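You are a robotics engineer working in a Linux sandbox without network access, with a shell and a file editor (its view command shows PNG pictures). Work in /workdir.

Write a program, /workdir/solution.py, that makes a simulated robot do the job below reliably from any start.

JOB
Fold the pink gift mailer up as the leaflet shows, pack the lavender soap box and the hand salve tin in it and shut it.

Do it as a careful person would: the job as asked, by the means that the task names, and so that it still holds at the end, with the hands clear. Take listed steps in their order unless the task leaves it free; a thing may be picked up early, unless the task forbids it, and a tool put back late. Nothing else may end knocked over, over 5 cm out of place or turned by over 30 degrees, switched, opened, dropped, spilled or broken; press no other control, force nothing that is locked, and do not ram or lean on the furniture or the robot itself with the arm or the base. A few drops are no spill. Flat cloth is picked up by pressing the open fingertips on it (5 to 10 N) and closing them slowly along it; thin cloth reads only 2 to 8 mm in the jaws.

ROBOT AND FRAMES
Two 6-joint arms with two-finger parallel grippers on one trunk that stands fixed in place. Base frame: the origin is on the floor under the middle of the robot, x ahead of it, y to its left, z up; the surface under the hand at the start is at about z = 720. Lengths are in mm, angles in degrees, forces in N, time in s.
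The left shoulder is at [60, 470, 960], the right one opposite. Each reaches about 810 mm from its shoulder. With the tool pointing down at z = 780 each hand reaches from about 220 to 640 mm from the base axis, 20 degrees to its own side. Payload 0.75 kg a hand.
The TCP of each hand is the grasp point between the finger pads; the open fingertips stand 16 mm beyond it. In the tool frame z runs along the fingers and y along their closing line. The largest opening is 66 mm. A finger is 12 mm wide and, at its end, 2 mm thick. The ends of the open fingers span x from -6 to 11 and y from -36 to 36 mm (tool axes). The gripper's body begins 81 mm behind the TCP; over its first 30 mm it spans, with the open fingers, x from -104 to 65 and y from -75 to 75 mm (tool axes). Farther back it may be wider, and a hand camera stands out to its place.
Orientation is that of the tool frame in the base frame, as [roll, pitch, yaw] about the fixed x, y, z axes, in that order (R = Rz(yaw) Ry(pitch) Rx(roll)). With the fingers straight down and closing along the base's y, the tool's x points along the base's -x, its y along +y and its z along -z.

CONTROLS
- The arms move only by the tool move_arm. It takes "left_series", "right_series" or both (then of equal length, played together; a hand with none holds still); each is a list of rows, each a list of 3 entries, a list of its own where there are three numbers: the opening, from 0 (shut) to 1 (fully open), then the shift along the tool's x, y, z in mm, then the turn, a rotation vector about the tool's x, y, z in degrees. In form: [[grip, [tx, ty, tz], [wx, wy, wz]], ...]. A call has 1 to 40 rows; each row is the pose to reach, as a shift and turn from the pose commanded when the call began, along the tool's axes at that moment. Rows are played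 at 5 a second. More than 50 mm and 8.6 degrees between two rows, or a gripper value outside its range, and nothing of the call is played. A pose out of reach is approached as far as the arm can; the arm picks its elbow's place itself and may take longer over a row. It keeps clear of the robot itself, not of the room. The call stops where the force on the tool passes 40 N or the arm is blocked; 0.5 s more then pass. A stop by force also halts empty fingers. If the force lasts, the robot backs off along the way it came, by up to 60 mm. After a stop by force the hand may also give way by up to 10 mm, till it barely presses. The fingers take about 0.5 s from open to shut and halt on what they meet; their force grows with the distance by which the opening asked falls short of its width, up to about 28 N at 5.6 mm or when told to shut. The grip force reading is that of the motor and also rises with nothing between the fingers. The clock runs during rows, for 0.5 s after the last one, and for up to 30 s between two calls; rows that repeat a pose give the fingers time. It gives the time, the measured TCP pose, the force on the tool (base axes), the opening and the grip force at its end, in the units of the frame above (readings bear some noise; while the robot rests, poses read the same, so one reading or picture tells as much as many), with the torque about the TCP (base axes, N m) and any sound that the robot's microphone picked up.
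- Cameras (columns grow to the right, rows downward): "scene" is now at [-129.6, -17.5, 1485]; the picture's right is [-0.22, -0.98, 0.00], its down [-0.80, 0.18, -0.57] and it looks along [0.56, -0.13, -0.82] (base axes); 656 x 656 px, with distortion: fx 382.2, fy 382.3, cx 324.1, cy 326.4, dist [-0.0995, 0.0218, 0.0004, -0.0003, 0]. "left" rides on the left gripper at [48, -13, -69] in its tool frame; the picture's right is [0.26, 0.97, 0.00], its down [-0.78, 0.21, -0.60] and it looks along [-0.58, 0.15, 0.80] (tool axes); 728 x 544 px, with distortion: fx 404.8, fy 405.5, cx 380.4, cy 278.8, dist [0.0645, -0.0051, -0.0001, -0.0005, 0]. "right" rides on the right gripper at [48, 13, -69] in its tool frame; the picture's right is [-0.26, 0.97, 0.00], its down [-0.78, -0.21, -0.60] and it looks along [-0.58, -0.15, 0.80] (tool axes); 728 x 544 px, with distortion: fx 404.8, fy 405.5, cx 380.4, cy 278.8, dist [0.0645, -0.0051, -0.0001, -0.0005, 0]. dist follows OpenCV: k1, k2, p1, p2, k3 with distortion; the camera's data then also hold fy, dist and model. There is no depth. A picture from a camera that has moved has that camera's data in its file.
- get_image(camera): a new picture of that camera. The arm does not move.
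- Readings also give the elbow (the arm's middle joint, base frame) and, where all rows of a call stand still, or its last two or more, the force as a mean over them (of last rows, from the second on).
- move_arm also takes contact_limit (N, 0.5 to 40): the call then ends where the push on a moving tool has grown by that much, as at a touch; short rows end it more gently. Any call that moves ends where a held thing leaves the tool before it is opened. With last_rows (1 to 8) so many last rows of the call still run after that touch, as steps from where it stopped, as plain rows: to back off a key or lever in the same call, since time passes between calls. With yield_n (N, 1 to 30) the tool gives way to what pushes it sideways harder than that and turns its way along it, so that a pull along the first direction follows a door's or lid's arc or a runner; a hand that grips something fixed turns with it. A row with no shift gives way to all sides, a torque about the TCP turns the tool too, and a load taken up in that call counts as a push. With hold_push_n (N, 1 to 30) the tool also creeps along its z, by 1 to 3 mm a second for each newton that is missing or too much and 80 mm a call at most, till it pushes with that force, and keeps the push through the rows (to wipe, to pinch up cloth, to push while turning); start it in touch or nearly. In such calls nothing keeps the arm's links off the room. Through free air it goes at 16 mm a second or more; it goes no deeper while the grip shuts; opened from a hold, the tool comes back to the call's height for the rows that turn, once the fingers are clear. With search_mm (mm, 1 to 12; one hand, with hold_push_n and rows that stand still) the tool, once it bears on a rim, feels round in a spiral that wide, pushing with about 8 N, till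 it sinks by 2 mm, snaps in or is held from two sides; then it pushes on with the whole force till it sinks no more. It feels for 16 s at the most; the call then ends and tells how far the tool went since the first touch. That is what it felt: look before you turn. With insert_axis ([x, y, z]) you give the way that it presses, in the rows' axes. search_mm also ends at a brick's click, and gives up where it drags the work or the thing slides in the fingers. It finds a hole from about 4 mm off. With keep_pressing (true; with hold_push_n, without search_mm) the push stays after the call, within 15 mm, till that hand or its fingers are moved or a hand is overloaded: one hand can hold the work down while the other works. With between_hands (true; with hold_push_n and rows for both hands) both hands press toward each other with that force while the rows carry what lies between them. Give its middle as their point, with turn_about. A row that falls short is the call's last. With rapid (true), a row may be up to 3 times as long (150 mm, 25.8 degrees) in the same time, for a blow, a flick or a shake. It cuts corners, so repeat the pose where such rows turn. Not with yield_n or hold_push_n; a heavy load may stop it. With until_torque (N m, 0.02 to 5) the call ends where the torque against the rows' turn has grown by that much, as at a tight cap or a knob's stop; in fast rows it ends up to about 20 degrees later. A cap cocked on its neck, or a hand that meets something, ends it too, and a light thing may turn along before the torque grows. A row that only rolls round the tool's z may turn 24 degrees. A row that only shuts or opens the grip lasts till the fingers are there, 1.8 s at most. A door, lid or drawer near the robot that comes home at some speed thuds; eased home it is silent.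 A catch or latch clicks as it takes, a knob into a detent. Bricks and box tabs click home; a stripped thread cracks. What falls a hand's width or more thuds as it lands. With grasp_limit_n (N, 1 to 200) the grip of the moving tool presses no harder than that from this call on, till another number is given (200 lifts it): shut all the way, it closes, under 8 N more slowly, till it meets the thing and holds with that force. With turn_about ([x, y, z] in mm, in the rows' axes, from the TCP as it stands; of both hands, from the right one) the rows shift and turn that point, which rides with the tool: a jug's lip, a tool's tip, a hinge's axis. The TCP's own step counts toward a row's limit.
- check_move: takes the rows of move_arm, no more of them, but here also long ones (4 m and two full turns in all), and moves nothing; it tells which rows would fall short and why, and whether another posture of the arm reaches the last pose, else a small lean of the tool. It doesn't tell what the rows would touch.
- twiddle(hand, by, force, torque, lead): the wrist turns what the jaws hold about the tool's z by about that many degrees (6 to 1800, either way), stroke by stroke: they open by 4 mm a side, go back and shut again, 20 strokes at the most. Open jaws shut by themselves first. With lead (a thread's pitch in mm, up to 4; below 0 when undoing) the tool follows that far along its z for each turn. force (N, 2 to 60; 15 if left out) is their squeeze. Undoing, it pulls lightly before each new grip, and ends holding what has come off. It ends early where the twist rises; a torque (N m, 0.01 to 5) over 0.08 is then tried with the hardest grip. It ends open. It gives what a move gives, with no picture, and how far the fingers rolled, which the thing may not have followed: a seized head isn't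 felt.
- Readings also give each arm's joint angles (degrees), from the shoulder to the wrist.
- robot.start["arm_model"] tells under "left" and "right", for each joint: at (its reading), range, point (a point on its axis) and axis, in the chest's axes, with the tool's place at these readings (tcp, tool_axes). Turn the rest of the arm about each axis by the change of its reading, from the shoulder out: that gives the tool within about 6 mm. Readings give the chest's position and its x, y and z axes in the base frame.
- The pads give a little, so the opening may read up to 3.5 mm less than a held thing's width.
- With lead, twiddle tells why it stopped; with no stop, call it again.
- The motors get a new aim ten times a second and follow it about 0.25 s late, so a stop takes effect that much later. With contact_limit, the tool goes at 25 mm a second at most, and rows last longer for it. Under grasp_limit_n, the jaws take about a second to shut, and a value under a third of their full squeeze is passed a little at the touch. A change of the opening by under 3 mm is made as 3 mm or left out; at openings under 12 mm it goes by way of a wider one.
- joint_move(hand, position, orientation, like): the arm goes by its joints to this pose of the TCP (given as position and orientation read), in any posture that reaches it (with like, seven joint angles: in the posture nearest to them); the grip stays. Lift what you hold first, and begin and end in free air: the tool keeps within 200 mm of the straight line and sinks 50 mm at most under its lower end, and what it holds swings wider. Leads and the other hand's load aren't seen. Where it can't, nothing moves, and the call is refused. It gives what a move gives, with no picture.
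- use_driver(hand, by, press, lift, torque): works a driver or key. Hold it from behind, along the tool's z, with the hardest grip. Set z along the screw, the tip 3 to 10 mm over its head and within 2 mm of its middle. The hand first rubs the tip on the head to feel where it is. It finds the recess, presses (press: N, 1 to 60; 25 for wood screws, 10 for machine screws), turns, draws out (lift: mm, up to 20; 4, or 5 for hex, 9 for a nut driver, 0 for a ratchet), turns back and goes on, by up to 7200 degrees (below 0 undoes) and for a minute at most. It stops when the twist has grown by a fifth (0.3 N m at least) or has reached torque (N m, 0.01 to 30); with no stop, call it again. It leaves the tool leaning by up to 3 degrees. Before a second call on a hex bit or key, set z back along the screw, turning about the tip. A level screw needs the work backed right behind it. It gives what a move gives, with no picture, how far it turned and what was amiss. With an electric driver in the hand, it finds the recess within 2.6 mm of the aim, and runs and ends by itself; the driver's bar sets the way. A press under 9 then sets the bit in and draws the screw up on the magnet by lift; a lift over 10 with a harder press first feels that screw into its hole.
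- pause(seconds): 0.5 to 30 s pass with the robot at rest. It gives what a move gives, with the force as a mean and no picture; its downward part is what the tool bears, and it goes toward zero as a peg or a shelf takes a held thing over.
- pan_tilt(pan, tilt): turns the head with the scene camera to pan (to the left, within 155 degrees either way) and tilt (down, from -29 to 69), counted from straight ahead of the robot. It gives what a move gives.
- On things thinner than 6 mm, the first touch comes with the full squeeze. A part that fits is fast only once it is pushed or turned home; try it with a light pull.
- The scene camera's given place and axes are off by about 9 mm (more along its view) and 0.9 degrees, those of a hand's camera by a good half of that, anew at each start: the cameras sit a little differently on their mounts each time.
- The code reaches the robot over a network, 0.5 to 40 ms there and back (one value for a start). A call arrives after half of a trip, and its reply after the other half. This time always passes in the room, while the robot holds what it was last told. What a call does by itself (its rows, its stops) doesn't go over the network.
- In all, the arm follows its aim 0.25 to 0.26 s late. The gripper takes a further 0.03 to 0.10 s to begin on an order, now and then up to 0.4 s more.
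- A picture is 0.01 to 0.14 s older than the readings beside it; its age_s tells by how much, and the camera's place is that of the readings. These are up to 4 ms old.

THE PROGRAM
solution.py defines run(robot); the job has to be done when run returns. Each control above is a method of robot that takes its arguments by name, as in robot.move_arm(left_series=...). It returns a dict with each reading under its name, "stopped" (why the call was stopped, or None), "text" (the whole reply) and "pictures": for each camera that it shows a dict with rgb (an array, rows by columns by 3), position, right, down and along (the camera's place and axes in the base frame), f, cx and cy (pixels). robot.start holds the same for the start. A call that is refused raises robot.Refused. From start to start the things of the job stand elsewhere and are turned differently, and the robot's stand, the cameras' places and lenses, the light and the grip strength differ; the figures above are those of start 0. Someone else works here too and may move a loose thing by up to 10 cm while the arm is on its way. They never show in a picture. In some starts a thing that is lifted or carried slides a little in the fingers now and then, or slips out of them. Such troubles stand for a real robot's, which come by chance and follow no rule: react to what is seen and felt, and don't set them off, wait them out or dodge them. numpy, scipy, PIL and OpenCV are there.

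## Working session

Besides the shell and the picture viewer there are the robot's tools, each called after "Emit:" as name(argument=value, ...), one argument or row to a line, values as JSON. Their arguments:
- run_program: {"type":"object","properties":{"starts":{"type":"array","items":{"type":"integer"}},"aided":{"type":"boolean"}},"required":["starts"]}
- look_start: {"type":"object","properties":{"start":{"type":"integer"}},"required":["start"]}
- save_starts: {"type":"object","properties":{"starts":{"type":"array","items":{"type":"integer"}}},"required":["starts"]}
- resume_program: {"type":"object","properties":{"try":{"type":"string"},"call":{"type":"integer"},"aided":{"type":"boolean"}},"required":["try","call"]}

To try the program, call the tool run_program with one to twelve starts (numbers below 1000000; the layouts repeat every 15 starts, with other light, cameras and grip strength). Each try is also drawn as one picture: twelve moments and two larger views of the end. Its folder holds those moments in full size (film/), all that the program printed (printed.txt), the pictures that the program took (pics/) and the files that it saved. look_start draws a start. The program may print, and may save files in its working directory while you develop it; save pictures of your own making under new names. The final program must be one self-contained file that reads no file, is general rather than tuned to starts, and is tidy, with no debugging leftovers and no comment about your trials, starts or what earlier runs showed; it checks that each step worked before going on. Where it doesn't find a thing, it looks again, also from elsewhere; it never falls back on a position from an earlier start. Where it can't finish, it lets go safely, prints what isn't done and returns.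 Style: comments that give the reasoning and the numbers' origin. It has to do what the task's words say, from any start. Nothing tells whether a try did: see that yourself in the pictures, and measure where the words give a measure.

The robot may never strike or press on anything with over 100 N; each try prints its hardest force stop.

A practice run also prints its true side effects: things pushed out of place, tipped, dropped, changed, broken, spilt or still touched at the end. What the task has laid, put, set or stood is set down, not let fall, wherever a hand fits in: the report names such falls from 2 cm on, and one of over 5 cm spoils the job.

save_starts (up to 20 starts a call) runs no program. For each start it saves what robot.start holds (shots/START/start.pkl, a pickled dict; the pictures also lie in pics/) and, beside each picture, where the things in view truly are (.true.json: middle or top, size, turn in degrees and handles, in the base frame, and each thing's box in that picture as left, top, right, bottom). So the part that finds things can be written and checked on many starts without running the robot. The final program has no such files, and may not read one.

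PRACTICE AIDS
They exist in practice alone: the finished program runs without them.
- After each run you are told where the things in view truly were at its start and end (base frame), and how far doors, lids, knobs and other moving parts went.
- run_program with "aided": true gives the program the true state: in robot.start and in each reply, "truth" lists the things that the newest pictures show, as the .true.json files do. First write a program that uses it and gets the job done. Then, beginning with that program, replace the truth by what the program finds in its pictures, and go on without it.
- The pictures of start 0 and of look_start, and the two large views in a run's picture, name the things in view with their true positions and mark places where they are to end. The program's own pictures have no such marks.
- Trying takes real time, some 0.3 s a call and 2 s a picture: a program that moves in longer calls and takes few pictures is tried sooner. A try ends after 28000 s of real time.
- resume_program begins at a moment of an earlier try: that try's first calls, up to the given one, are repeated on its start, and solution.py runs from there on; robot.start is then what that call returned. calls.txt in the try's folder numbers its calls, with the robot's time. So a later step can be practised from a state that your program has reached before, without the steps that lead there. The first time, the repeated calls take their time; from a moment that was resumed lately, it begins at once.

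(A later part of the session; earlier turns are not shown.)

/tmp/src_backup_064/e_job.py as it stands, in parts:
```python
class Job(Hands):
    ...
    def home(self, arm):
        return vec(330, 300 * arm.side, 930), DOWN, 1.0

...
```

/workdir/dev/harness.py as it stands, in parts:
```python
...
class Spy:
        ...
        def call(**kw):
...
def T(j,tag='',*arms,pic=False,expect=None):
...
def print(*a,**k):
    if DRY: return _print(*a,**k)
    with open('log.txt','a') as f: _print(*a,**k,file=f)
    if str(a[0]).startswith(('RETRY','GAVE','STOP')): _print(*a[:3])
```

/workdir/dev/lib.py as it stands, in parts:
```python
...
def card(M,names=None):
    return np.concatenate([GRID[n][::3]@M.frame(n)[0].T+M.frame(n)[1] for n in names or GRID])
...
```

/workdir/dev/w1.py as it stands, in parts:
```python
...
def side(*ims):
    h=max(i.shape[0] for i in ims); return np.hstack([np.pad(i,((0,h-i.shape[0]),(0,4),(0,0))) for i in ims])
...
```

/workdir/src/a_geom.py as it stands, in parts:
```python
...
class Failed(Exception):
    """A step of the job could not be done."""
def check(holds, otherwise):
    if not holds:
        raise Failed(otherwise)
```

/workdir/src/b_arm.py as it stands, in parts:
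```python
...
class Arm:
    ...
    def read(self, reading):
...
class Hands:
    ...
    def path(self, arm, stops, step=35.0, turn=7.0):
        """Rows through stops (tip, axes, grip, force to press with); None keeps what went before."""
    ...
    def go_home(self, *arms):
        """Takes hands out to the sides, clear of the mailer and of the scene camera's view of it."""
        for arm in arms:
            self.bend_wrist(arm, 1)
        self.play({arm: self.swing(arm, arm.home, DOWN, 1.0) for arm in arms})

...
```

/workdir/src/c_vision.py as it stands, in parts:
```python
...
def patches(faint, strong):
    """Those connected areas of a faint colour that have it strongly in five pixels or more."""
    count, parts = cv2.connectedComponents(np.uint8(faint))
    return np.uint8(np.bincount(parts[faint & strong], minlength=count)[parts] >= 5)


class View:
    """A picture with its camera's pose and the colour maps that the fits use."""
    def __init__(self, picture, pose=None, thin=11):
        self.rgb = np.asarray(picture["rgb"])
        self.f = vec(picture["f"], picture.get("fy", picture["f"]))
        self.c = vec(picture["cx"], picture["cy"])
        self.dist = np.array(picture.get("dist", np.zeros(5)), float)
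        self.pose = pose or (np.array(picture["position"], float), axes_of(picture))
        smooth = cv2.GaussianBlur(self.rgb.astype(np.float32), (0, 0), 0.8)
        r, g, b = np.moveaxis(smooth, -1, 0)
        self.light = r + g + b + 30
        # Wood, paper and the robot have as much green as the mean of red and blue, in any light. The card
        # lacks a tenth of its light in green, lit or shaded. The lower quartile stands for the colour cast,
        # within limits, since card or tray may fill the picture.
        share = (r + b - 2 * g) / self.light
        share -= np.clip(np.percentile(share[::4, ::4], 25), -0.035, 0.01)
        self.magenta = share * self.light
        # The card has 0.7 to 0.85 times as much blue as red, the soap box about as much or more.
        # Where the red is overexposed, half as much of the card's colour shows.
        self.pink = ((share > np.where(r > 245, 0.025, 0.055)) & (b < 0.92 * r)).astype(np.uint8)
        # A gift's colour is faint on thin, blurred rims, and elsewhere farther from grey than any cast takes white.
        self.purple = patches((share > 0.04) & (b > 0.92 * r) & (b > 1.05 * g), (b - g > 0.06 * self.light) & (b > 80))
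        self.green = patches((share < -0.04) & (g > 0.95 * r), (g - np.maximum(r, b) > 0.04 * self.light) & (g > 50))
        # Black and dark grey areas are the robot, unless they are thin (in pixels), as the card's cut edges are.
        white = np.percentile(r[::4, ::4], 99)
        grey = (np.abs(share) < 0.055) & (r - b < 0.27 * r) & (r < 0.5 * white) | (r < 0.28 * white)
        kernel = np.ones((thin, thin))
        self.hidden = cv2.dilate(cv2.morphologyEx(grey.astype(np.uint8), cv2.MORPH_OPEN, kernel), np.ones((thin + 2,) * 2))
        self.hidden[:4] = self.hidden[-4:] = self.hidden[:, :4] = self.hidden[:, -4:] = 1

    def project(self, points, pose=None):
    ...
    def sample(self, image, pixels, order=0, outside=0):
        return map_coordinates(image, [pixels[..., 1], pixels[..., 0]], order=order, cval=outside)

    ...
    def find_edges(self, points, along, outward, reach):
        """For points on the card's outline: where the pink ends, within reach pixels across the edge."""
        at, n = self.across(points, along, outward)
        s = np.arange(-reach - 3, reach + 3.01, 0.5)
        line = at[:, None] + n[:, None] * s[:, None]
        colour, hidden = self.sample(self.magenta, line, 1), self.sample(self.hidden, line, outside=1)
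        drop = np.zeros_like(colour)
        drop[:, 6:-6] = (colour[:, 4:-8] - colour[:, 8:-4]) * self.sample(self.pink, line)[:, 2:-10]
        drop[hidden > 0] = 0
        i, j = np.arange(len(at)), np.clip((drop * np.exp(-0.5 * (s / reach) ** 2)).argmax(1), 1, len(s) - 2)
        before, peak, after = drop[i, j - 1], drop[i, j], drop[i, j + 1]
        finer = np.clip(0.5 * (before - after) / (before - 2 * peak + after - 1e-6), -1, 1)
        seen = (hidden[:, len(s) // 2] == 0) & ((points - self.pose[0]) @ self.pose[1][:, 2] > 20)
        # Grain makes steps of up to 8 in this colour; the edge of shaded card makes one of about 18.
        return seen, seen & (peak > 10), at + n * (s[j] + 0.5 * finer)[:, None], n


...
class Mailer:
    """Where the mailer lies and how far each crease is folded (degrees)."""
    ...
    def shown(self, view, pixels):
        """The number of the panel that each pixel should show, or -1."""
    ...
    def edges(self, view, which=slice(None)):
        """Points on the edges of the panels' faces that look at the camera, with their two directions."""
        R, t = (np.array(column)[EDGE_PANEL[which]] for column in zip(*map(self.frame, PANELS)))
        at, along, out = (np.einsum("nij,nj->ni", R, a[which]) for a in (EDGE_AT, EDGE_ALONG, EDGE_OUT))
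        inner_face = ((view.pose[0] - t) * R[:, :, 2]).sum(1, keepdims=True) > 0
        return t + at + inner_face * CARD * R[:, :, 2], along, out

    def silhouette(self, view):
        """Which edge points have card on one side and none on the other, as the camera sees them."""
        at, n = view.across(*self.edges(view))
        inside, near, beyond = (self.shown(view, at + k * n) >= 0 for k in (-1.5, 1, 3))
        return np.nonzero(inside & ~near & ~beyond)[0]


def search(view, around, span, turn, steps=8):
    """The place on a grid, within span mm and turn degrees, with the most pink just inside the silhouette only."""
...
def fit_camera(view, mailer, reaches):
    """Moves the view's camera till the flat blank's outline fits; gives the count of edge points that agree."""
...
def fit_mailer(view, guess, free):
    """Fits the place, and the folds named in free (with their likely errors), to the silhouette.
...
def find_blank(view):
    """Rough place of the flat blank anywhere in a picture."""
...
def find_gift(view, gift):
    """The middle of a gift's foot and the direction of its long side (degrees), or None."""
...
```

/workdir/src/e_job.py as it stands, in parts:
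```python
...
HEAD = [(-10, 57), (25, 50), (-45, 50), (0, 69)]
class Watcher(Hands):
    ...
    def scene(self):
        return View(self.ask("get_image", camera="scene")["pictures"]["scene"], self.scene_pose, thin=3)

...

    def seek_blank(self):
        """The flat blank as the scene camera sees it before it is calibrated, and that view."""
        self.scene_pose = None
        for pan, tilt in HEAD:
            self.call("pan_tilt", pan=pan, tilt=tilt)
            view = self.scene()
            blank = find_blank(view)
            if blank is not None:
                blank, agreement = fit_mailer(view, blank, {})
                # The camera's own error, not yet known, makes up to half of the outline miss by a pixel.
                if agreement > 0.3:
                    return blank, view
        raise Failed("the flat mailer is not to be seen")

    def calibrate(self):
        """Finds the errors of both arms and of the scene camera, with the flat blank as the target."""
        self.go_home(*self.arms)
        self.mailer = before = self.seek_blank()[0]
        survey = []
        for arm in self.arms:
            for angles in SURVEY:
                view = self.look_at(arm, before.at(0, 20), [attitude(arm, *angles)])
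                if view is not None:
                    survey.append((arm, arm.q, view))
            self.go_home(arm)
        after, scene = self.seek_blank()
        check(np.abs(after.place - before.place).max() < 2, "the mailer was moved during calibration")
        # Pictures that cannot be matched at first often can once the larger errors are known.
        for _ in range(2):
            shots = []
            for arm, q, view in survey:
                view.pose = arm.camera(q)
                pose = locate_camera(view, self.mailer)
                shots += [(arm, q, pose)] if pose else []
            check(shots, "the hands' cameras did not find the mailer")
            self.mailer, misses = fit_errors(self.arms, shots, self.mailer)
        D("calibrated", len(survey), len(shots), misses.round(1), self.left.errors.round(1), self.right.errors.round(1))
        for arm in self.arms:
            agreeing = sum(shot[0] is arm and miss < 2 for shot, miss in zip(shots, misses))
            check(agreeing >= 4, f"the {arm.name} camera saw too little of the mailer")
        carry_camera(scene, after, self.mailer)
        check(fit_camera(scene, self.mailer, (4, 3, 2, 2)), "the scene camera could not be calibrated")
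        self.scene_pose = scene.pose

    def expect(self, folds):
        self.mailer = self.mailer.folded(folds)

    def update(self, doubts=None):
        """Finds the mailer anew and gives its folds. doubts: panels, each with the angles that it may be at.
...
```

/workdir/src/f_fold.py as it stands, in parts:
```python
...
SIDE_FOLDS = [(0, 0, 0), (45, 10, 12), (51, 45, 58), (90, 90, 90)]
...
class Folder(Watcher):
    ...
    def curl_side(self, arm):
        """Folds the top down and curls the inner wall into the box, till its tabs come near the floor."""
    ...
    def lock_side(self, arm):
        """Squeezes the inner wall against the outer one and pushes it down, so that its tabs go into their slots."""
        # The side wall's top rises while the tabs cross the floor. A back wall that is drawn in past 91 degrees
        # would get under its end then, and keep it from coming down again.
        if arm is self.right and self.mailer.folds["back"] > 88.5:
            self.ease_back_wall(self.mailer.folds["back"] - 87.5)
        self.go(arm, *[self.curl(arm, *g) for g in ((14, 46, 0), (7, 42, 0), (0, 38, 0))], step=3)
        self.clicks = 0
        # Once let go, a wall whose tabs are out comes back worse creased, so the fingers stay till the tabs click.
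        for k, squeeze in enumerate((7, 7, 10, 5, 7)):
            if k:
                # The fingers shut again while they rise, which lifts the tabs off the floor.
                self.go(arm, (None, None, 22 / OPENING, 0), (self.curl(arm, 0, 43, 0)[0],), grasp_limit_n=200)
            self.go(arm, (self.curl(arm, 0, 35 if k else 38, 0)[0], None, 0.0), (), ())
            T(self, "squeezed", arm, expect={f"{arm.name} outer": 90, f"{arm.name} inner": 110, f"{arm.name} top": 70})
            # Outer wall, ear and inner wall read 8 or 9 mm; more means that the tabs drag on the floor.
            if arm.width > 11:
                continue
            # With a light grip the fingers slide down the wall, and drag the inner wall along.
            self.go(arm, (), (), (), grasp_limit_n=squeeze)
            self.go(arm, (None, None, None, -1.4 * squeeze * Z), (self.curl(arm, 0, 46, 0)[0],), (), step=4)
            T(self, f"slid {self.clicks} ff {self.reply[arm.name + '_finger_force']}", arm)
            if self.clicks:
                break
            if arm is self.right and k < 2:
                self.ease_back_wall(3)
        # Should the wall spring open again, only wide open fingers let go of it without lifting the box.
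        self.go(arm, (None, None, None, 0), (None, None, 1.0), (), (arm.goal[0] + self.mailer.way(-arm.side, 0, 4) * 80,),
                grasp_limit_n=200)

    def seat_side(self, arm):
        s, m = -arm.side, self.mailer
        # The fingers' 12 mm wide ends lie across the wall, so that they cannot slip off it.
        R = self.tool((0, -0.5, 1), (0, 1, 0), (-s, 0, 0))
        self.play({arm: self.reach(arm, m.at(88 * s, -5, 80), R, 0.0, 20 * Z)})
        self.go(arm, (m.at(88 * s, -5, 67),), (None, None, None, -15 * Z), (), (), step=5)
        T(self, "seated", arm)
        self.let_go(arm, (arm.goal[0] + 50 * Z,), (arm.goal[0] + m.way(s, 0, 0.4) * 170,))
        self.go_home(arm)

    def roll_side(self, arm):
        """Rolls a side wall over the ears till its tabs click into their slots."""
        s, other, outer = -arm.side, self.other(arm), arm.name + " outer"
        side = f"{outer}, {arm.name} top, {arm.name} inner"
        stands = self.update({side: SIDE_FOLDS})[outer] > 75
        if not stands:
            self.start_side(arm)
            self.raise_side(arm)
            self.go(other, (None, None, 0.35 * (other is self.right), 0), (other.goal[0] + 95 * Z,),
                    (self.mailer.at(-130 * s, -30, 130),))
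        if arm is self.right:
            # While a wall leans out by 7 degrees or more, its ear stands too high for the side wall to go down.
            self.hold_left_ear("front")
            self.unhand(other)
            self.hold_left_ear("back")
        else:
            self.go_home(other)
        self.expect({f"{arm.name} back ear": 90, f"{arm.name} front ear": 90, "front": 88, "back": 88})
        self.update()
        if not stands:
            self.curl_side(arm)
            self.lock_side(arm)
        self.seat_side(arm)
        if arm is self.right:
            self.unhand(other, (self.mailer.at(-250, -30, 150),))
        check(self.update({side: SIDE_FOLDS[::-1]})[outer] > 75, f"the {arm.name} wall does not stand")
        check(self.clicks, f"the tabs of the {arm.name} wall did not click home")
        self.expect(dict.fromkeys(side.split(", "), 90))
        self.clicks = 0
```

```bash
cd /workdir && grep -n -E "wing|pinched" runs/098_start25/log.txt runs/098_start24/log.txt runs/098_start26/log.txt | cut -c6-250 | grep -v "see " | tail -32
```

```text
098_start25/log.txt:126:[328] DONE the right wing: B=88 lid=-1 rW=91 | off [-0.5 -0.7] 0.4
098_start25/log.txt:127:MARK rwing call 328 t 706.5
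098_start25/log.txt:129:[332] pinched: B=90 | off [-0.4 0.4] 0.3 | r miss [-3 1 1] F [ 3 -4 0] w 2 f+/tuck:-1 f-/tuck:-0
098_start25/log.txt:131:[336] left wing squeezed: lid=0 tuck=8 lW=27 | off [ 16.7 -20.1] 2.6 tilt 9 z 731.0 | l miss [-11 11 -1] F [-5 -2 2] w 0
098_start25/log.txt:132:RETRY 339 the fingers missed the left wing [('fold_wing', 1562), ('check', 57)]
098_start25/log.txt:138:[358] pinched: F=90 B=90 lid=2 tuck=-1 | off [-0.7 -1. ] 0.1 | r miss [-3 1 -1] F [ 2 -2 0] w 2 f+/tuck:-0 f-/tuck:-0
098_start25/log.txt:140:[362] left wing squeezed: B=91 lid=0 tuck=-0 lW=172 | off [-0.5 -0.6] 0.4 | l miss [-4 2 0] F [-6 -5 3] w 7 f+/lid:-0 f+/left wing:1 f-/left wing:-0
098_start25/log.txt:142:[366] DONE the left wing: lW=90 | off [-0.3 0.4] 0.3
098_start25/log.txt:143:MARK lwing call 366 t 795.2
098_start25/log.txt:146:[373] pinched: | off [-0.5 0.1] 0.2 | r miss [ 1 1 -0] F [ 2 -3 -0] w 2 f+/tuck:-1 f-/tuck:-0
098_start24/log.txt:15:[87] pinched: B=4 lid=-6 rbe=51 | off [0.2 0.6] 0.3 | r miss [-0 2 -3] F [-6 6 -0] w 5 f+/right back ear:-1 f-/right back ear:-1 | l miss [ 1 -1 -0] F [-2 -1 19] w 0 f+/floor:0 f-/floor:-0
098_start24/log.txt:120:[313] pinched: tuck=1 | off [-0.1 1.3] -0.4 | l miss [2 1 2] F [-2 -2 0] w 2 f+/tuck:0 f-/tuck:-1
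098_start24/log.txt:122:[317] right wing squeezed: B=90 lid=1 rW=172 | off [0.4 2.2] 0.9 tilt 2 z 724.0 | r miss [4 3 0] F [ 7 -5 4] w 6 f+/lid:0 f+/right wing:-3
098_start24/log.txt:124:[321] DONE the right wing: B=89 lid=-1 rW=91 | off [0.6 1.3] 0.0
098_start24/log.txt:125:MARK rwing call 321 t 697.5
098_start24/log.txt:127:[325] pinched: B=90 | off [0.5 1.2] 0.2 | r miss [-2 2 -0] F [ 2 -3 2] w 2 f+/tuck:-1 f-/tuck:0
098_start24/log.txt:129:[329] left wing squeezed: lid=1 tuck=3 lW=172 | off [1.2 1.6] 0.3 tilt 3 z 724.0 | l miss [-5 4 1] F [-8 -6 5] w 6 f-/lid:-2 f-/left wing:-4
098_start24/log.txt:131:[333] DONE the left wing: B=89 lid=-1 tuck=1 lW=91 | off [1. 0.5] 0.1
098_start24/log.txt:132:MARK lwing call 333 t 732.3
098_start24/log.txt:135:[340] pinched: B=90 lid=-0 | off [1.1 1.1] -0.0 | r miss [-1 -0 -0] F [ 3 -3 1] w 2 f+/tuck:-1 f-/tuck:1
098_start24/log.txt:136:[341] bent: B=91 lid=2 tuck=98 | off [1.2 1.1] -0.1 | r miss [-1 -2 -0] F [ 1 -3 4] w 2 f+/tuck:-1 f-/tuck:-0 f-/right wing:-1
098_start26/log.txt:15:[87] pinched: B=5 lid=-6 rbe=50 | off [-0.2 0.2] 0.4 | r miss [-0 3 -4] F [-7 8 -2] w 4 f+/right back ear:-1 f-/right back ear:-2 | l miss [ 1 0 -0] F [ 1 0 13] w 0 f-/floor:1
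098_start26/log.txt:77:[234] tilted: lbe=77 lT=11 lI=22 | off [ 0.6 -0.5] -0.5 | l miss [-0 -0 0] F [-9 -3 17] w 64 f+/left back ear:-4 f+/left front ear:-5 f+/left outer:1 f+/left top:1 f-/left inner:-1 cube/left wing:-0
098_start26/log.txt:120:[313] pinched: tuck=-0 | off [0.3 0.6] -0.2 | l miss [ 0 -0 -0] F [-2 -3 -1] w 2 f+/tuck:1 f-/tuck:-2
098_start26/log.txt:122:[317] right wing squeezed: B=90 tuck=2 rW=172 | off [-0.2 1.2] 0.4 tilt 1 z 723.0 | r miss [4 2 1] F [ 5 -5 2] w 6 f+/right wing:-2
098_start26/log.txt:124:[321] DONE the right wing: B=89 lid=-1 rW=91 | off [ 0.2 -0.2] -0.1
098_start26/log.txt:125:MARK rwing call 321 t 703.8
098_start26/log.txt:127:[325] pinched: B=90 lid=-0 tuck=0 | off [-0.3 -0.3] -0.2 | r miss [-1 -0 -1] F [ 0 -2 1] w 2 f+/tuck:-1 f-/tuck:-0
098_start26/log.txt:129:[329] left wing squeezed: lW=172 | off [-0.7 0.7] -0.7 | l miss [-4 1 0] F [-5 -5 3] w 7 f+/lid:0 f-/left wing:-1
098_start26/log.txt:131:[333] DONE the left wing: lW=91 | off [ 0.6 -0.2] 0.1
098_start26/log.txt:132:MARK lwing call 333 t 738.7
098_start26/log.txt:135:[340] pinched: | off [ 0.1 -0.6] -0.5 | r miss [-2 1 -0] F [ 3 -4 1] w 2 f+/tuck:0 f-/tuck:-1
```

```bash
cd /workdir && cat > dev/v102.py <<'E'
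import sys,json,glob; import numpy as np, cv2
sys.path.insert(0,'/workdir'); import solution as S
def load(f):
    d=json.load(open(f[:-4]+'.json')); d['rgb']=cv2.imread(f)[...,::-1].copy(); return d
ims=[]
for f in sys.argv[1:]:
    v=S.View(load(f),None,3); b=S.find_blank(v); ag=0
    im=v.rgb[...,::-1].copy()
    if b is not None:
        b2,ag=S.fit_mailer(v,b,{})
        for m,c in (b,(255,0,0)),(b2,(0,255,0)):
            for p in v.project(m.edges(v,m.silhouette(v))[0]): im[int(p[1])%656,int(p[0])%656]=c
        print(f,b.place,b2.place,ag,v.pink.sum())
    mk=np.dstack([v.pink*255,v.hidden*120,v.pink*255])
    ims.append(np.vstack([im[130:480,100:560],mk[130:480,100:560]]))
cv2.imwrite('/tmp/w.png',np.hstack(ims))
E
python3 dev/v102.py runs/106_start102/pics/006_scene.png runs/106_start102/pics/059_scene.png runs/106_start100/pics/006_scene.png
```

```text
runs/106_start102/pics/006_scene.png [329.75936221  -0.94410164 -91.05769231] [331.25810362   0.76306607 -91.02203803] 0.11271676300578035 24091
runs/106_start102/pics/059_scene.png [319.39049698 -18.58675336 -87.69230769] [318.84683204 -19.14654624 -87.78543277] 0.24629080118694363 23293
runs/106_start100/pics/006_scene.png [354.65295793  11.83121251 -65.86538462] [345.88339147  14.23335916 -65.23570912] 0.5659824046920822 15861
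```

View /tmp/w.png

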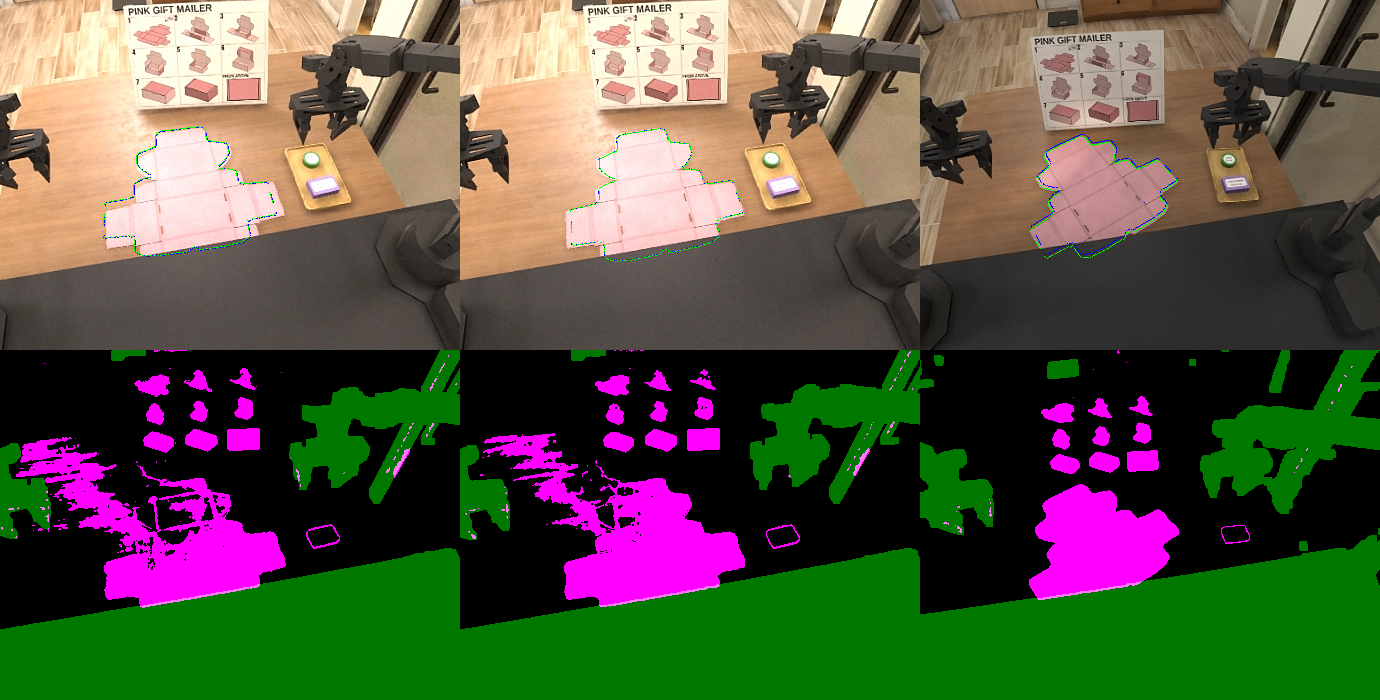

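Emit:
save_starts(
  starts=[102,200,201,202,203,204,205,206,207,208,209,210,211,212,213,214,215,216,217,218],
)

```text
shots/102: start.pkl, pics/000_scene.true.json, pics/000_right.true.json, pics/000_left.true.json
shots/200: start.pkl, pics/000_scene.true.json, pics/000_right.true.json, pics/000_left.true.json
shots/201: start.pkl, pics/000_scene.true.json, pics/000_right.true.json, pics/000_left.true.json
shots/202: start.pkl, pics/000_scene.true.json, pics/000_right.true.json, pics/000_left.true.json
shots/203: start.pkl, pics/000_scene.true.json, pics/000_right.true.json, pics/000_left.true.json
shots/204: start.pkl, pics/000_scene.true.json, pics/000_right.true.json, pics/000_left.true.json
shots/205: start.pkl, pics/000_scene.true.json, pics/000_right.true.json, pics/000_left.true.json
shots/206: start.pkl, pics/000_scene.true.json, pics/000_right.true.json, pics/000_left.true.json
shots/207: start.pkl, pics/000_scene.true.json, pics/000_right.true.json, pics/000_left.true.json
shots/208: start.pkl, pics/000_scene.true.json, pics/000_right.true.json, pics/000_left.true.json
shots/209: start.pkl, pics/000_scene.true.json, pics/000_right.true.json, pics/000_left.true.json
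shots/210: start.pkl, pics/000_scene.true.json, pics/000_right.true.json, pics/000_left.true.json
shots/211: start.pkl, pics/000_scene.true.json, pics/000_right.true.json, pics/000_left.true.json
shots/212: start.pkl, pics/000_scene.true.json, pics/000_right.true.json, pics/000_left.true.json
shots/213: start.pkl, pics/000_scene.true.json, pics/000_right.true.json, pics/000_left.true.json
shots/214: start.pkl, pics/000_scene.true.json, pics/000_right.true.json, pics/000_left.true.json
shots/215: start.pkl, pics/000_scene.true.json, pics/000_right.true.json, pics/000_left.true.json
shots/216: start.pkl, pics/000_scene.true.json, pics/000_right.true.json, pics/000_left.true.json
shots/217: start.pkl, pics/000_scene.true.json, pics/000_right.true.json, pics/000_left.true.json
shots/218: start.pkl, pics/000_scene.true.json, pics/000_right.true.json, pics/000_left.true.json
```

Emit:
save_starts(
  starts=[219,220,221,222,223,224,225,226,227,228,229,230,231,232,233,234,235,236,237,238],
)

```text
shots/219: start.pkl, pics/000_scene.true.json, pics/000_right.true.json, pics/000_left.true.json
shots/220: start.pkl, pics/000_scene.true.json, pics/000_right.true.json, pics/000_left.true.json
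shots/221: start.pkl, pics/000_scene.true.json, pics/000_right.true.json, pics/000_left.true.json
shots/222: start.pkl, pics/000_scene.true.json, pics/000_right.true.json, pics/000_left.true.json
shots/223: start.pkl, pics/000_scene.true.json, pics/000_right.true.json, pics/000_left.true.json
shots/224: start.pkl, pics/000_scene.true.json, pics/000_right.true.json, pics/000_left.true.json
shots/225: start.pkl, pics/000_scene.true.json, pics/000_right.true.json, pics/000_left.true.json
shots/226: start.pkl, pics/000_scene.true.json, pics/000_right.true.json, pics/000_left.true.json
shots/227: start.pkl, pics/000_scene.true.json, pics/000_right.true.json, pics/000_left.true.json
shots/228: start.pkl, pics/000_scene.true.json, pics/000_right.true.json, pics/000_left.true.json
shots/229: start.pkl, pics/000_scene.true.json, pics/000_right.true.json, pics/000_left.true.json
shots/230: start.pkl, pics/000_scene.true.json, pics/000_right.true.json, pics/000_left.true.json
shots/231: start.pkl, pics/000_scene.true.json, pics/000_right.true.json, pics/000_left.true.json
shots/232: start.pkl, pics/000_scene.true.json, pics/000_right.true.json, pics/000_left.true.json
shots/233: start.pkl, pics/000_scene.true.json, pics/000_right.true.json, pics/000_left.true.json
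shots/234: start.pkl, pics/000_scene.true.json, pics/000_right.true.json, pics/000_left.true.json
shots/235: start.pkl, pics/000_scene.true.json, pics/000_right.true.json, pics/000_left.true.json
shots/236: start.pkl, pics/000_scene.true.json, pics/000_right.true.json, pics/000_left.true.json
shots/237: start.pkl, pics/000_scene.true.json, pics/000_right.true.json, pics/000_left.true.json
shots/238: start.pkl, pics/000_scene.true.json, pics/000_right.true.json, pics/000_left.true.json
```

Emit:
save_starts(
  starts=[239,240,241,242,243,244,245,246,247,248,249,250,251,252,253,254,255,256,257,258],
)

```text
shots/239: start.pkl, pics/000_scene.true.json, pics/000_right.true.json, pics/000_left.true.json
shots/240: start.pkl, pics/000_scene.true.json, pics/000_right.true.json, pics/000_left.true.json
shots/241: start.pkl, pics/000_scene.true.json, pics/000_right.true.json, pics/000_left.true.json
shots/242: start.pkl, pics/000_scene.true.json, pics/000_right.true.json, pics/000_left.true.json
shots/243: start.pkl, pics/000_scene.true.json, pics/000_right.true.json, pics/000_left.true.json
shots/244: start.pkl, pics/000_scene.true.json, pics/000_right.true.json, pics/000_left.true.json
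shots/245: start.pkl, pics/000_scene.true.json, pics/000_right.true.json, pics/000_left.true.json
shots/246: start.pkl, pics/000_scene.true.json, pics/000_right.true.json, pics/000_left.true.json
shots/247: start.pkl, pics/000_scene.true.json, pics/000_right.true.json, pics/000_left.true.json
shots/248: start.pkl, pics/000_scene.true.json, pics/000_right.true.json, pics/000_left.true.json
shots/249: start.pkl, pics/000_scene.true.json, pics/000_right.true.json, pics/000_left.true.json
shots/250: start.pkl, pics/000_scene.true.json, pics/000_right.true.json, pics/000_left.true.json
shots/251: start.pkl, pics/000_scene.true.json, pics/000_right.true.json, pics/000_left.true.json
shots/252: start.pkl, pics/000_scene.true.json, pics/000_right.true.json, pics/000_left.true.json
shots/253: start.pkl, pics/000_scene.true.json, pics/000_right.true.json, pics/000_left.true.json
shots/254: start.pkl, pics/000_scene.true.json, pics/000_right.true.json, pics/000_left.true.json
shots/255: start.pkl, pics/000_scene.true.json, pics/000_right.true.json, pics/000_left.true.json
shots/256: start.pkl, pics/000_scene.true.json, pics/000_right.true.json, pics/000_left.true.json
shots/257: start.pkl, pics/000_scene.true.json, pics/000_right.true.json, pics/000_left.true.json
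shots/258: start.pkl, pics/000_scene.true.json, pics/000_right.true.json, pics/000_left.true.json
```

```bash
cd /workdir && cat > dev/vlight.py <<'E'
import sys,json,glob,pickle; import numpy as np, cv2
sys.path.insert(0,'/workdir'); import solution as S
from multiprocessing import Pool
def one(d):
    st=pickle.load(open(d+'/start.pkl','rb')); tr=json.load(open(d+'/pics/000_scene.true.json'))
    tr=tr if isinstance(tr,list) else tr.get('things',tr)
    b=[t for t in tr if t['name']=='pink gift mailer']
    v=S.View(st['pictures']['scene'],None,3); m=S.find_blank(v)
    if m is None: return d,0,0,None,None,None,None
    m,ag=S.fit_mailer(v,m,{})
    ys,xs=np.mgrid[0:656:2,0:656:2]; px=np.c_[xs.ravel(),ys.ravel()]; on=(m.shown(v,px)>=0).reshape(xs.shape).astype(np.uint8)
    free=v.hidden[::2,::2]==0; ins=(cv2.erode(on,np.ones((5,5)))>0)&free; ring=(cv2.dilate(on,np.ones((15,15)))>0)&(cv2.dilate(on,np.ones((7,7)))==0)&free
    rgb=v.rgb[::2,::2]; pk=v.pink[::2,::2]
    c=rgb[ins]; w=rgb[ring]; top=lambda a:a[a[:,1]>=np.percentile(a[:,1],93)].mean(0).round().astype(int)
    return d,ag,(pk[ins].mean(),pk[ring].mean()),np.median(c,0).astype(int),top(c),np.median(w,0).astype(int),top(w[w[:,0]>w[:,2]*1.2])
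if __name__=='__main__':
    R=Pool(8).map(one,sorted(glob.glob('/workdir/shots/*')))
    print(len(R))
    for r in sorted(R,key=lambda r:r[1] if r[3] is None else r[2][0]-r[2][1])[:12]: print(r[0][15:],f'{r[1]:.2f}',np.round(r[2],2),*r[3:])
    print('brightest'); 
    for r in sorted([r for r in R if r[3] is not None],key=lambda r:-r[4][1])[:10]: print(r[0][15:],f'{r[1]:.2f}',np.round(r[2],2),*r[3:])
    print('agreement',np.sort([r[1] for r in R]).round(2)[:20])
E
nproc; time python3 dev/vlight.py
```

```text
2
75
102 0.00 [0.51 0.3 ] [255 233 232] [255 248 247] [243 186 149] [254 237 204]
227 0.41 [0.59 0.  ] [255 214 232] [255 228 246] [198 157 129] [232 193 170]
223 0.56 [0.59 0.  ] [255 223 232] [255 235 243] [213 167 130] [248 215 154]
233 0.62 [0.99 0.12] [255 221 221] [255 233 233] [217 158 115] [247 198 163]
215 0.68 [1.   0.08] [255 221 214] [255 234 226] [209 160 110] [255 230 189]
236 0.95 [0.92 0.  ] [178 148 163] [186 155 170] [119 104  80] [133 121  95]
258 0.39 [0.93 0.  ] [255 217 222] [255 234 238] [199 161 119] [220 183 140]
248 0.36 [1.   0.06] [252 187 189] [255 198 200] [178 134  98] [204 167 135]
14 0.80 [1.   0.06] [243 176 178] [254 187 190] [167 125  93] [199 167 143]
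221 0.99 [0.94 0.  ] [233 197 206] [235 209 217] [175 140 104] [198 165 138]
218 0.87 [1.   0.06] [255 208 203] [255 225 220] [200 150 103] [234 178 139]
203 0.99 [1.   0.06] [243 181 187] [253 195 202] [168 127  93] [193 150 116]
brightest
102 0.00 [0.51 0.3 ] [255 233 232] [255 248 247] [243 186 149] [254 237 204]
223 0.56 [0.59 0.  ] [255 223 232] [255 235 243] [213 167 130] [248 215 154]
215 0.68 [1.   0.08] [255 221 214] [255 234 226] [209 160 110] [255 230 189]
258 0.39 [0.93 0.  ] [255 217 222] [255 234 238] [199 161 119] [220 183 140]
233 0.62 [0.99 0.12] [255 221 221] [255 233 233] [217 158 115] [247 198 163]
237 0.94 [0.96 0.  ] [254 215 221] [255 230 237] [199 163 125] [238 214 187]
219 0.61 [1. 0.] [255 214 219] [255 228 233] [198 155 115] [233 194 158]
227 0.41 [0.59 0.  ] [255 214 232] [255 228 246] [198 157 129] [232 193 170]
218 0.87 [1.   0.06] [255 208 203] [255 225 220] [200 150 103] [234 178 139]
249 0.81 [0.98 0.  ] [250 213 219] [250 224 230] [196 157 119] [229 199 168]
agreement [0.   0.31 0.35 0.35 0.36 0.38 0.39 0.39 0.39 0.4  0.41 0.41 0.43 0.43
 0.45 0.47 0.5  0.51 0.52 0.53]
real	1m10.496s
user	2m14.552s
sys	0m0.951s
```

```bash
cd /workdir && python3 - <<'E'
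import pickle,cv2,numpy as np
ims=[]
for s in 102,223,227,215:
    st=pickle.load(open(f'shots/{s}/start.pkl','rb')); P=st['pictures']
    im=P['scene']['rgb'][90:440,150:520,::-1]
    ims.append(np.vstack([im,cv2.resize(P['left']['rgb'][...,::-1],(370,276)),cv2.resize(P['right']['rgb'][...,::-1],(370,276))[:170]]))
    a=cv2.GaussianBlur(P['scene']['rgb'],(0,0),.8)[60:230,230:420].reshape(-1,3).astype(int); a=a[(a[:,0]-a[:,1]<25)&(a[:,1]>170)&(a[:,1]-a[:,2]<30)]
    print(s,'paper',np.median(a,0),np.percentile(a[:,2]/a[:,1],[10,50,90]).round(3),(a[:,0]>250).mean().round(2))
cv2.imwrite('/tmp/w.png',np.hstack(ims))
E
```

```text
102 paper [253. 249. 228.] [0.897 0.929 0.97 ] 0.59
223 paper [229. 210. 186.] [0.869 0.888 0.992] 0.23
227 paper [237. 224. 213.] [0.907 0.947 0.987] 0.09
215 paper [253. 252. 227.] [0.889 0.905 0.924] 0.61
```

View /tmp/w.png

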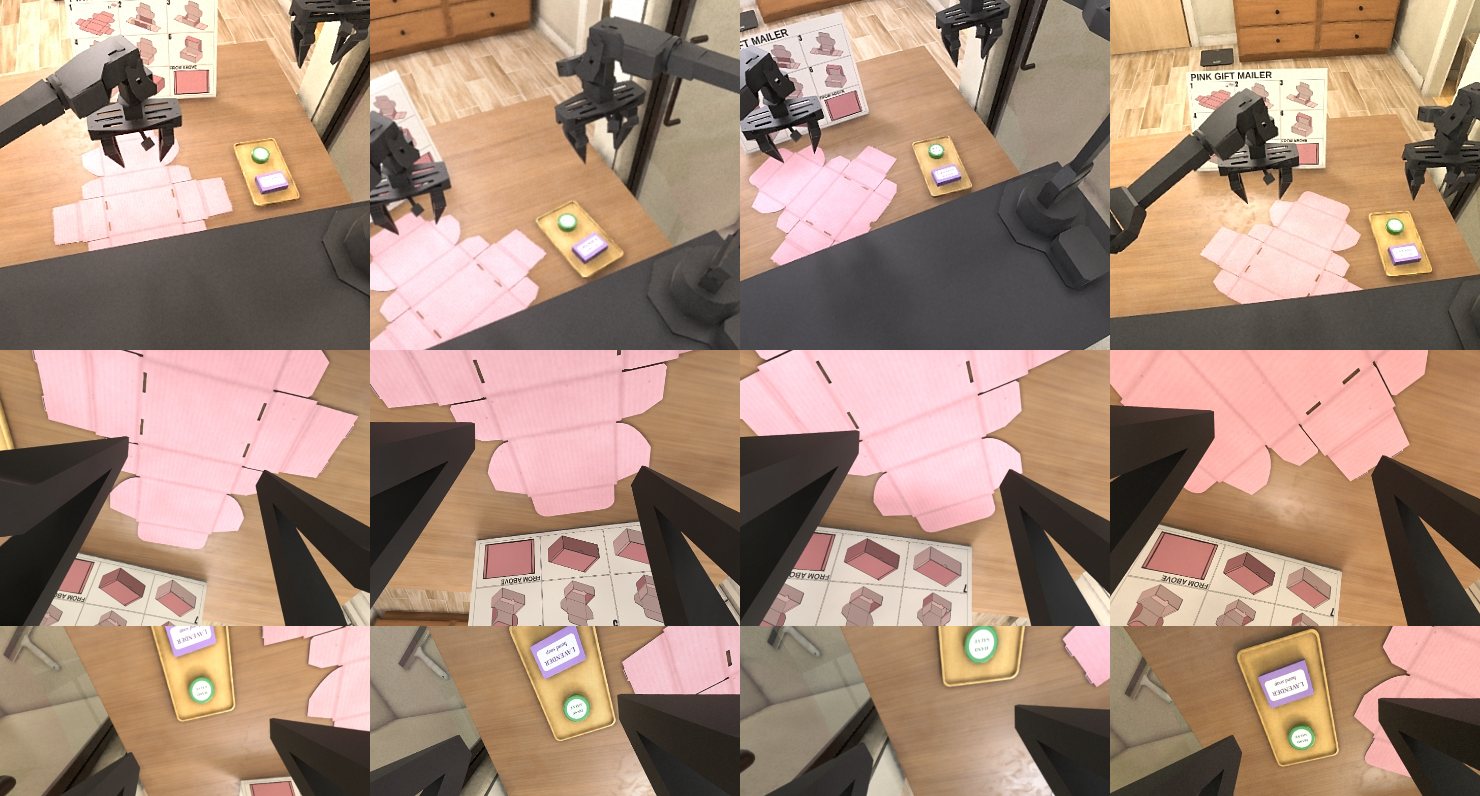

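```bash
cd /workdir && cp solution.py /tmp/sol_old.py && python3 - <<'E'
import sys; sys.path.insert(0,'dev'); from ed import sub
sub('c_vision.py','''        self.magenta = share * self.light
        # The card has 0.7 to 0.85 times as much blue as red, the soap box about as much or more.
        # Where the red is overexposed, half as much of the card's colour shows.
        self.pink = ((share > np.where(r > 245, 0.025, 0.055)) & (b < 0.92 * r)).astype(np.uint8)
''','''        # The card has 0.7 to 0.9 times as much blue as red, the soap box as much or more. Wood in glare
        # looks reddish too, but has under 0.87 times as much blue as green, and the card about as much.
        burnt = r > 245
        pink = (share > 0.055) & (b < np.where(burnt, 0.97, 0.92) * r) & (b > 0.89 * g)
        # Bright light burns out the red of flat card. Then only its blue tells it from paper, which has 7 % less.
        blue = np.median((b / (g + 1))[pink]) if pink.any() else 1.0
        self.pink = np.uint8(np.where(burnt, (b > (blue - 0.05) * g) & (g < 252), pink))
        # The colour in which the card's edges are found must not be burnt out, or they would seem to lie farther out.
        self.tint = 1.5 * (b - g) if (self.pink & burnt).sum() > 0.1 * self.pink.sum() else share * self.light
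''')
sub('c_vision.py',"self.purple = patches((share > 0.04) & (b > 0.92 * r) & (b > 1.05 * g), (b - g > 0.06 * self.light) & (b > 80))",
"self.purple = patches((share > 0.04) & (b > 0.92 * r) & (b > 1.05 * g) & ~burnt,\n                              (b - g > 0.06 * self.light) & (b > 80))")
sub('c_vision.py',"self.sample(self.magenta, line, 1)","self.sample(self.tint, line, 1)")
E
python3 dev/final.py
cat > dev/vburn.py <<'E'
import sys,glob,pickle; import numpy as np, cv2
sys.path[:0]=['/workdir','/tmp']; import solution as N, sol_old as O
from multiprocessing import Pool
def fit(S,d,gain):
    pic=dict(d['pic']); pic['rgb']=np.clip(pic['rgb']*gain,0,255).astype(np.uint8)
    v=S.View(pic,d['pose'],3); m=S.Mailer(*d['mailer'])
    m=S.search(v,m,15,5); f,a=S.fit_mailer(v,S.search(v,m,12,4,4),dict.fromkeys(S.CREASES,2.0)|{'back':6.0})
    return np.r_[f.place,f.folds['back'],a],v
def one(f):
    d=pickle.load(open(f,'rb'))
    if d['pose'] is None or d['mailer'] is None: return
    o,v=fit(O,d,1)
    if o[4]<0.6: return
    g=np.percentile(v.rgb[...,1][v.pink>0],97)
    ref=pickle.load(open(sorted(glob.glob(f.rsplit('/',1)[0]+'/p*_scene.pkl'))[0],'rb')); rv=O.View(ref['pic'],None,3); g=np.percentile(rv.rgb[...,1][rv.pink>0],90)
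    return [o,fit(N,d,1)[0],fit(O,d,222/g)[0],fit(N,d,222/g)[0],fit(O,d,244/g)[0],fit(N,d,244/g)[0]]
if __name__=='__main__':
    fs=sorted(glob.glob('/workdir/runs/09[58]*/p*_scene.pkl'))[::int(sys.argv[1])]
    R=np.array([r for r in Pool(2).map(one,fs) if r is not None]); print(R.shape)
    np.set_printoptions(precision=2,suppress=True)
    for k,n in enumerate('old new old222 new222 old244 new244'.split()):
        e=R[:,k]-R[:,0]; print(n,'agree',np.percentile(R[:,k,4],[0,5,25,50]),'mean',np.median(e[:,:4],0),'p90',np.percentile(abs(e[:,:4]),90,0),'max',abs(e[:,:4]).max(0))
E
time python3 dev/vburn.py 7; python3 dev/v102.py runs/106_start102/pics/006_scene.png runs/106_start102/pics/059_scene.png shots/227/pics/000_scene.png
```

```text
undefined set()
unused {'run', '__init__', '_'}
lines 1708 longest 133 over 120: 16 False
(98, 6, 5)
old agree [0.7  0.76 0.87 0.91] mean [0. 0. 0. 0.] p90 [0. 0. 0. 0.] max [0. 0. 0. 0.]
new agree [0.7  0.76 0.87 0.91] mean [ 0.01 -0.    0.    0.  ] p90 [0.04 0.04 0.02 0.02] max [1.27 0.68 0.11 1.16]
old222 agree [0.66 0.78 0.85 0.9 ] mean [-0.07  0.   -0.01 -0.03] p90 [1.17 0.41 0.13 1.72] max [2.25 1.09 0.37 3.48]
new222 agree [0.74 0.81 0.86 0.9 ] mean [-0.84 -0.01 -0.   -0.41] p90 [1.72 0.51 0.23 1.52] max [1.97 1.13 0.4  1.84]
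old244 agree [0.45 0.54 0.76 0.84] mean [-0.11 -0.01 -0.02  0.01] p90 [1.31 0.78 0.37 2.75] max [3.95 2.06 0.97 6.5 ]
new244 agree [0.68 0.77 0.83 0.87] mean [-1.2   0.03 -0.   -0.98] p90 [1.77 0.78 0.22 1.51] max [2.89 2.05 0.51 1.85]
runs/106_start102/pics/006_scene.png [320.26887621  -9.27278173 -88.94230769] [318.45391038  -9.80065658 -87.976633  ] 0.32047477744807124 17775
runs/106_start102/pics/059_scene.png [319.57947053  -7.80040897 -88.94230769] [318.35384877  -8.49858704 -88.03177865] 0.36607142857142855 17551
shots/227/pics/000_scene.png [381.97879996 -15.38784294 -55.38461538] [374.53096937 -14.29155985 -55.29103732] 0.3939393939393939 14442
real	1m11.743s
user	2m15.400s
sys	0m2.062s
```

View /tmp/w.png

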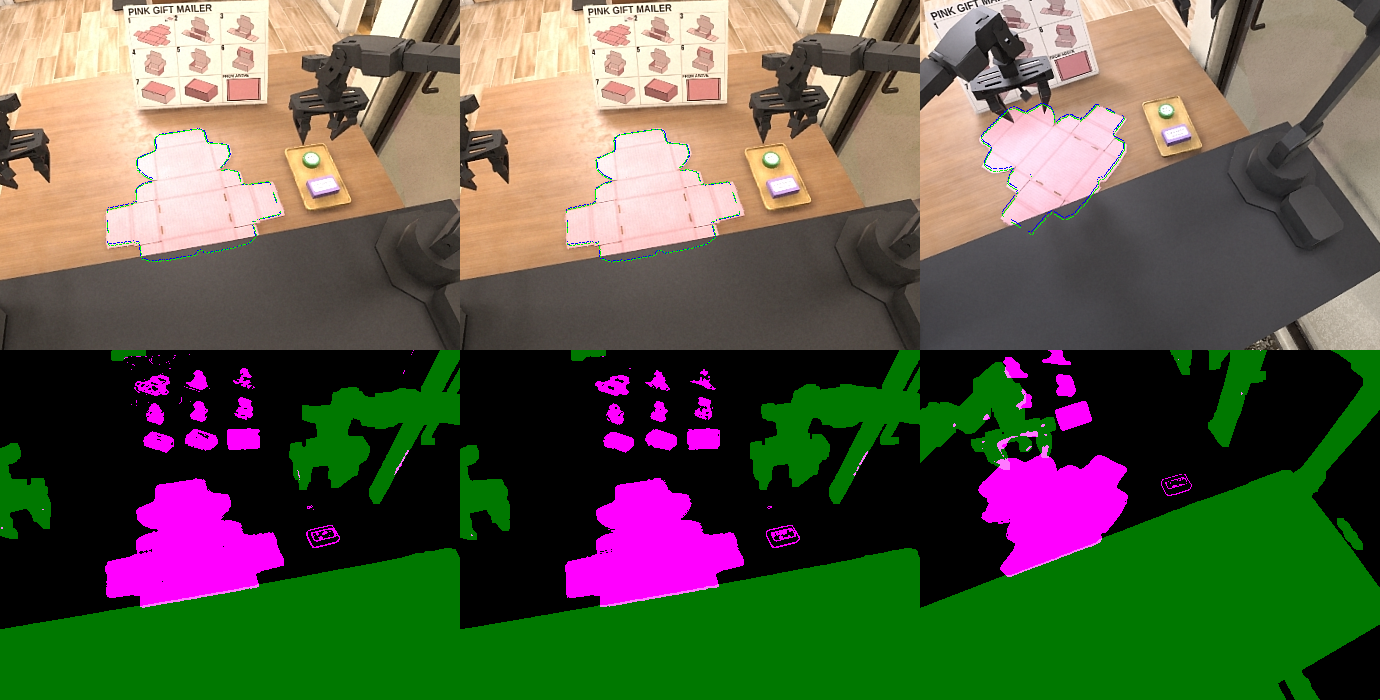

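```bash
cd /workdir && python3 - <<'E'
import sys; sys.path.insert(0,'dev'); from ed import sub
s=open('src/e_job.py').read()
a=s.index("    def seek_blank("); b=s.index("        survey = []")
s=s[:a]+'''    def seek_blank(self):
        """Turns the head till it sees the flat blank, and gives where that seems to lie before calibration."""
        self.scene_pose = None
        for pan, tilt in HEAD:
            self.call("pan_tilt", pan=pan, tilt=tilt)
            view = self.scene()
            blank = find_blank(view)
            # The camera's own error makes the outline miss by up to 6 pixels.
            if blank is not None and fit_camera(view, blank, (8, 6, 4, 3, 2, 2)):
                self.scene_pose = view.pose
                return blank
        raise Failed("the flat mailer is not to be seen")

    def calibrate(self):
        """Finds the errors of both arms and of the scene camera, with the flat blank as the target."""
        self.go_home(*self.arms)
        self.mailer = before = self.seek_blank()
'''+s[b:]
open('src/e_job.py','w').write(s)
sub('e_job.py','''        after, scene = self.seek_blank()
        check(np.abs(after.place - before.place).max() < 2, "the mailer was moved during calibration")
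''','''        scene = self.scene()
        after, agreement = fit_mailer(scene, before, {})
        check(agreement > 0.5 and np.abs(after.place - before.place).max() < 2, "the mailer was moved during calibration")
''')
sub('e_job.py','''        check(fit_camera(scene, self.mailer, (4, 3, 2, 2)), "the scene camera could not be calibrated")
''','')
sub('f_fold.py','''step=3)
        self.clicks = 0
        # Once let go''','''step=3)
        # Once let go''')
sub('f_fold.py','''        if not stands:
            self.curl_side(arm)
            self.lock_side(arm)
        self.seat_side(arm)
''','''        self.clicks = 0
        if not stands:
            self.curl_side(arm)
            self.lock_side(arm)
        self.seat_side(arm, 15)
        # The wall stands only with its tabs in their slots, but they may be no more than half in till they click.
        if not self.clicks and self.update({side: SIDE_FOLDS[::-1]})[outer] > 75:
            self.seat_side(arm, 21)
''')
sub('f_fold.py','''        check(self.clicks, f"the tabs of the {arm.name} wall did not click home")
        self.expect(dict.fromkeys(side.split(", "), 90))
        self.clicks = 0
''','''        self.expect(dict.fromkeys(side.split(", "), 90))
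''')
sub('f_fold.py','''    def seat_side(self, arm):
''','''    def seat_side(self, arm, force):
        """Presses on the wall's top, which drives its tabs right home."""
''')
sub('f_fold.py',"(None, None, None, -15 * Z), (), (), step=5)\n        T(self, \"seated\"","(None, None, None, -force * Z), (), (), step=5)\n        T(self, \"seated\"")
E
grep -n "toff\|scene_pose" dev/harness.py | head; python3 dev/final.py
cat > dev/vlight2.py <<'E'
import sys,json,glob,pickle; import numpy as np, cv2
sys.path.insert(0,'/workdir'); import solution as S
from multiprocessing import Pool
def one(d):
    st=pickle.load(open(d+'/start.pkl','rb')); out=[]
    v=S.View(st['pictures']['scene'],None,3); m=S.find_blank(v); good=m and S.fit_camera(v,m,(8,6,4,3,2,2)); ag=S.fit_mailer(v,m,{})[1] if m else 0
    for c in 'scene','right':
        tr=json.load(open(d+f'/pics/000_{c}.true.json')); tr=tr if isinstance(tr,list) else tr.get('things',tr); v=S.View(st['pictures'][c],None,3 if c=='scene' else 11)
        for g in S.SOAP,S.TIN:
            t=[t for t in tr if t['name']==g.name]; f=S.find_gift(v,g)
            if t:
                bx=[x for k,x in t[0].items() if 'box' in k][0]; cut=min(bx[0],bx[1])<3 or bx[2]>v.rgb.shape[1]-3 or bx[3]>v.rgb.shape[0]-3
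                if f is None: out+=[] if cut else [f'{c} {g.colour} none']
                elif np.linalg.norm(f[0][:2]-t[0]['centre'][:2])>(35 if c=='scene' else 70): out.append(f'{c} {g.colour} off {(f[0]-t[0]["centre"]).round()}')
    return d[15:],good,round(ag,2),out
if __name__=='__main__':
    R=Pool(2).map(one,sorted(glob.glob('/workdir/shots/*')))
    print(sorted(R,key=lambda r:r[2])[:8]); print([(r[0],r[3]) for r in R if r[3]])
E
python3 dev/vlight2.py
```

```text
17:                pickle.dump(dict(pic=r['pictures'][c],cam=c,pose=arm.camera() if arm else getattr(j,'scene_pose',None),truth=r.get('truth'),hands=[(*a.pose(),a.width) for a in j.arms],mailer=(lambda m:(m.x,m.y,m.yaw,dict(m.folds)))(j.mailer) if getattr(j,'mailer',None) else None),open(f'p{s.n:03d}_{c}.pkl','wb'))
54:    if not hasattr(j,'toff'):
55:        if j.scene_pose is None: return j.mailer
56:        j.toff=vec(j.mailer.x,j.mailer.y,j.mailer.yaw)-f
57:    return Mailer(*(f+j.toff),old)
63:    if DRY and not hasattr(j,'toff'): j.toff=np.zeros(3)
undefined set()
unused {'_', 'run', '__init__'}
lines 1709 longest 133 over 120: 17 Falsemultiprocessing.pool.RemoteTraceback: 
"""
Traceback (most recent call last):
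  File "/workdir/dev/vlight2.py", line 12, in one
    bx=[x for k,x in t[0].items() if 'box' in k][0]; cut=min(bx[0],bx[1])<3 or bx[2]>v.rgb.shape[1]-3 or bx[3]>v.rgb.shape[0]-3
       ~~~~~~~~~~~~~~~~~~~~~~~~~~~~~~~~~~~~~~~~~^^^
IndexError: list index out of range
"""

The above exception was the direct cause of the following exception:

Traceback (most recent call last):
  File "/workdir/dev/vlight2.py", line 17, in <module>
    R=Pool(2).map(one,sorted(glob.glob('/workdir/shots/*')))
IndexError: list index out of range
```

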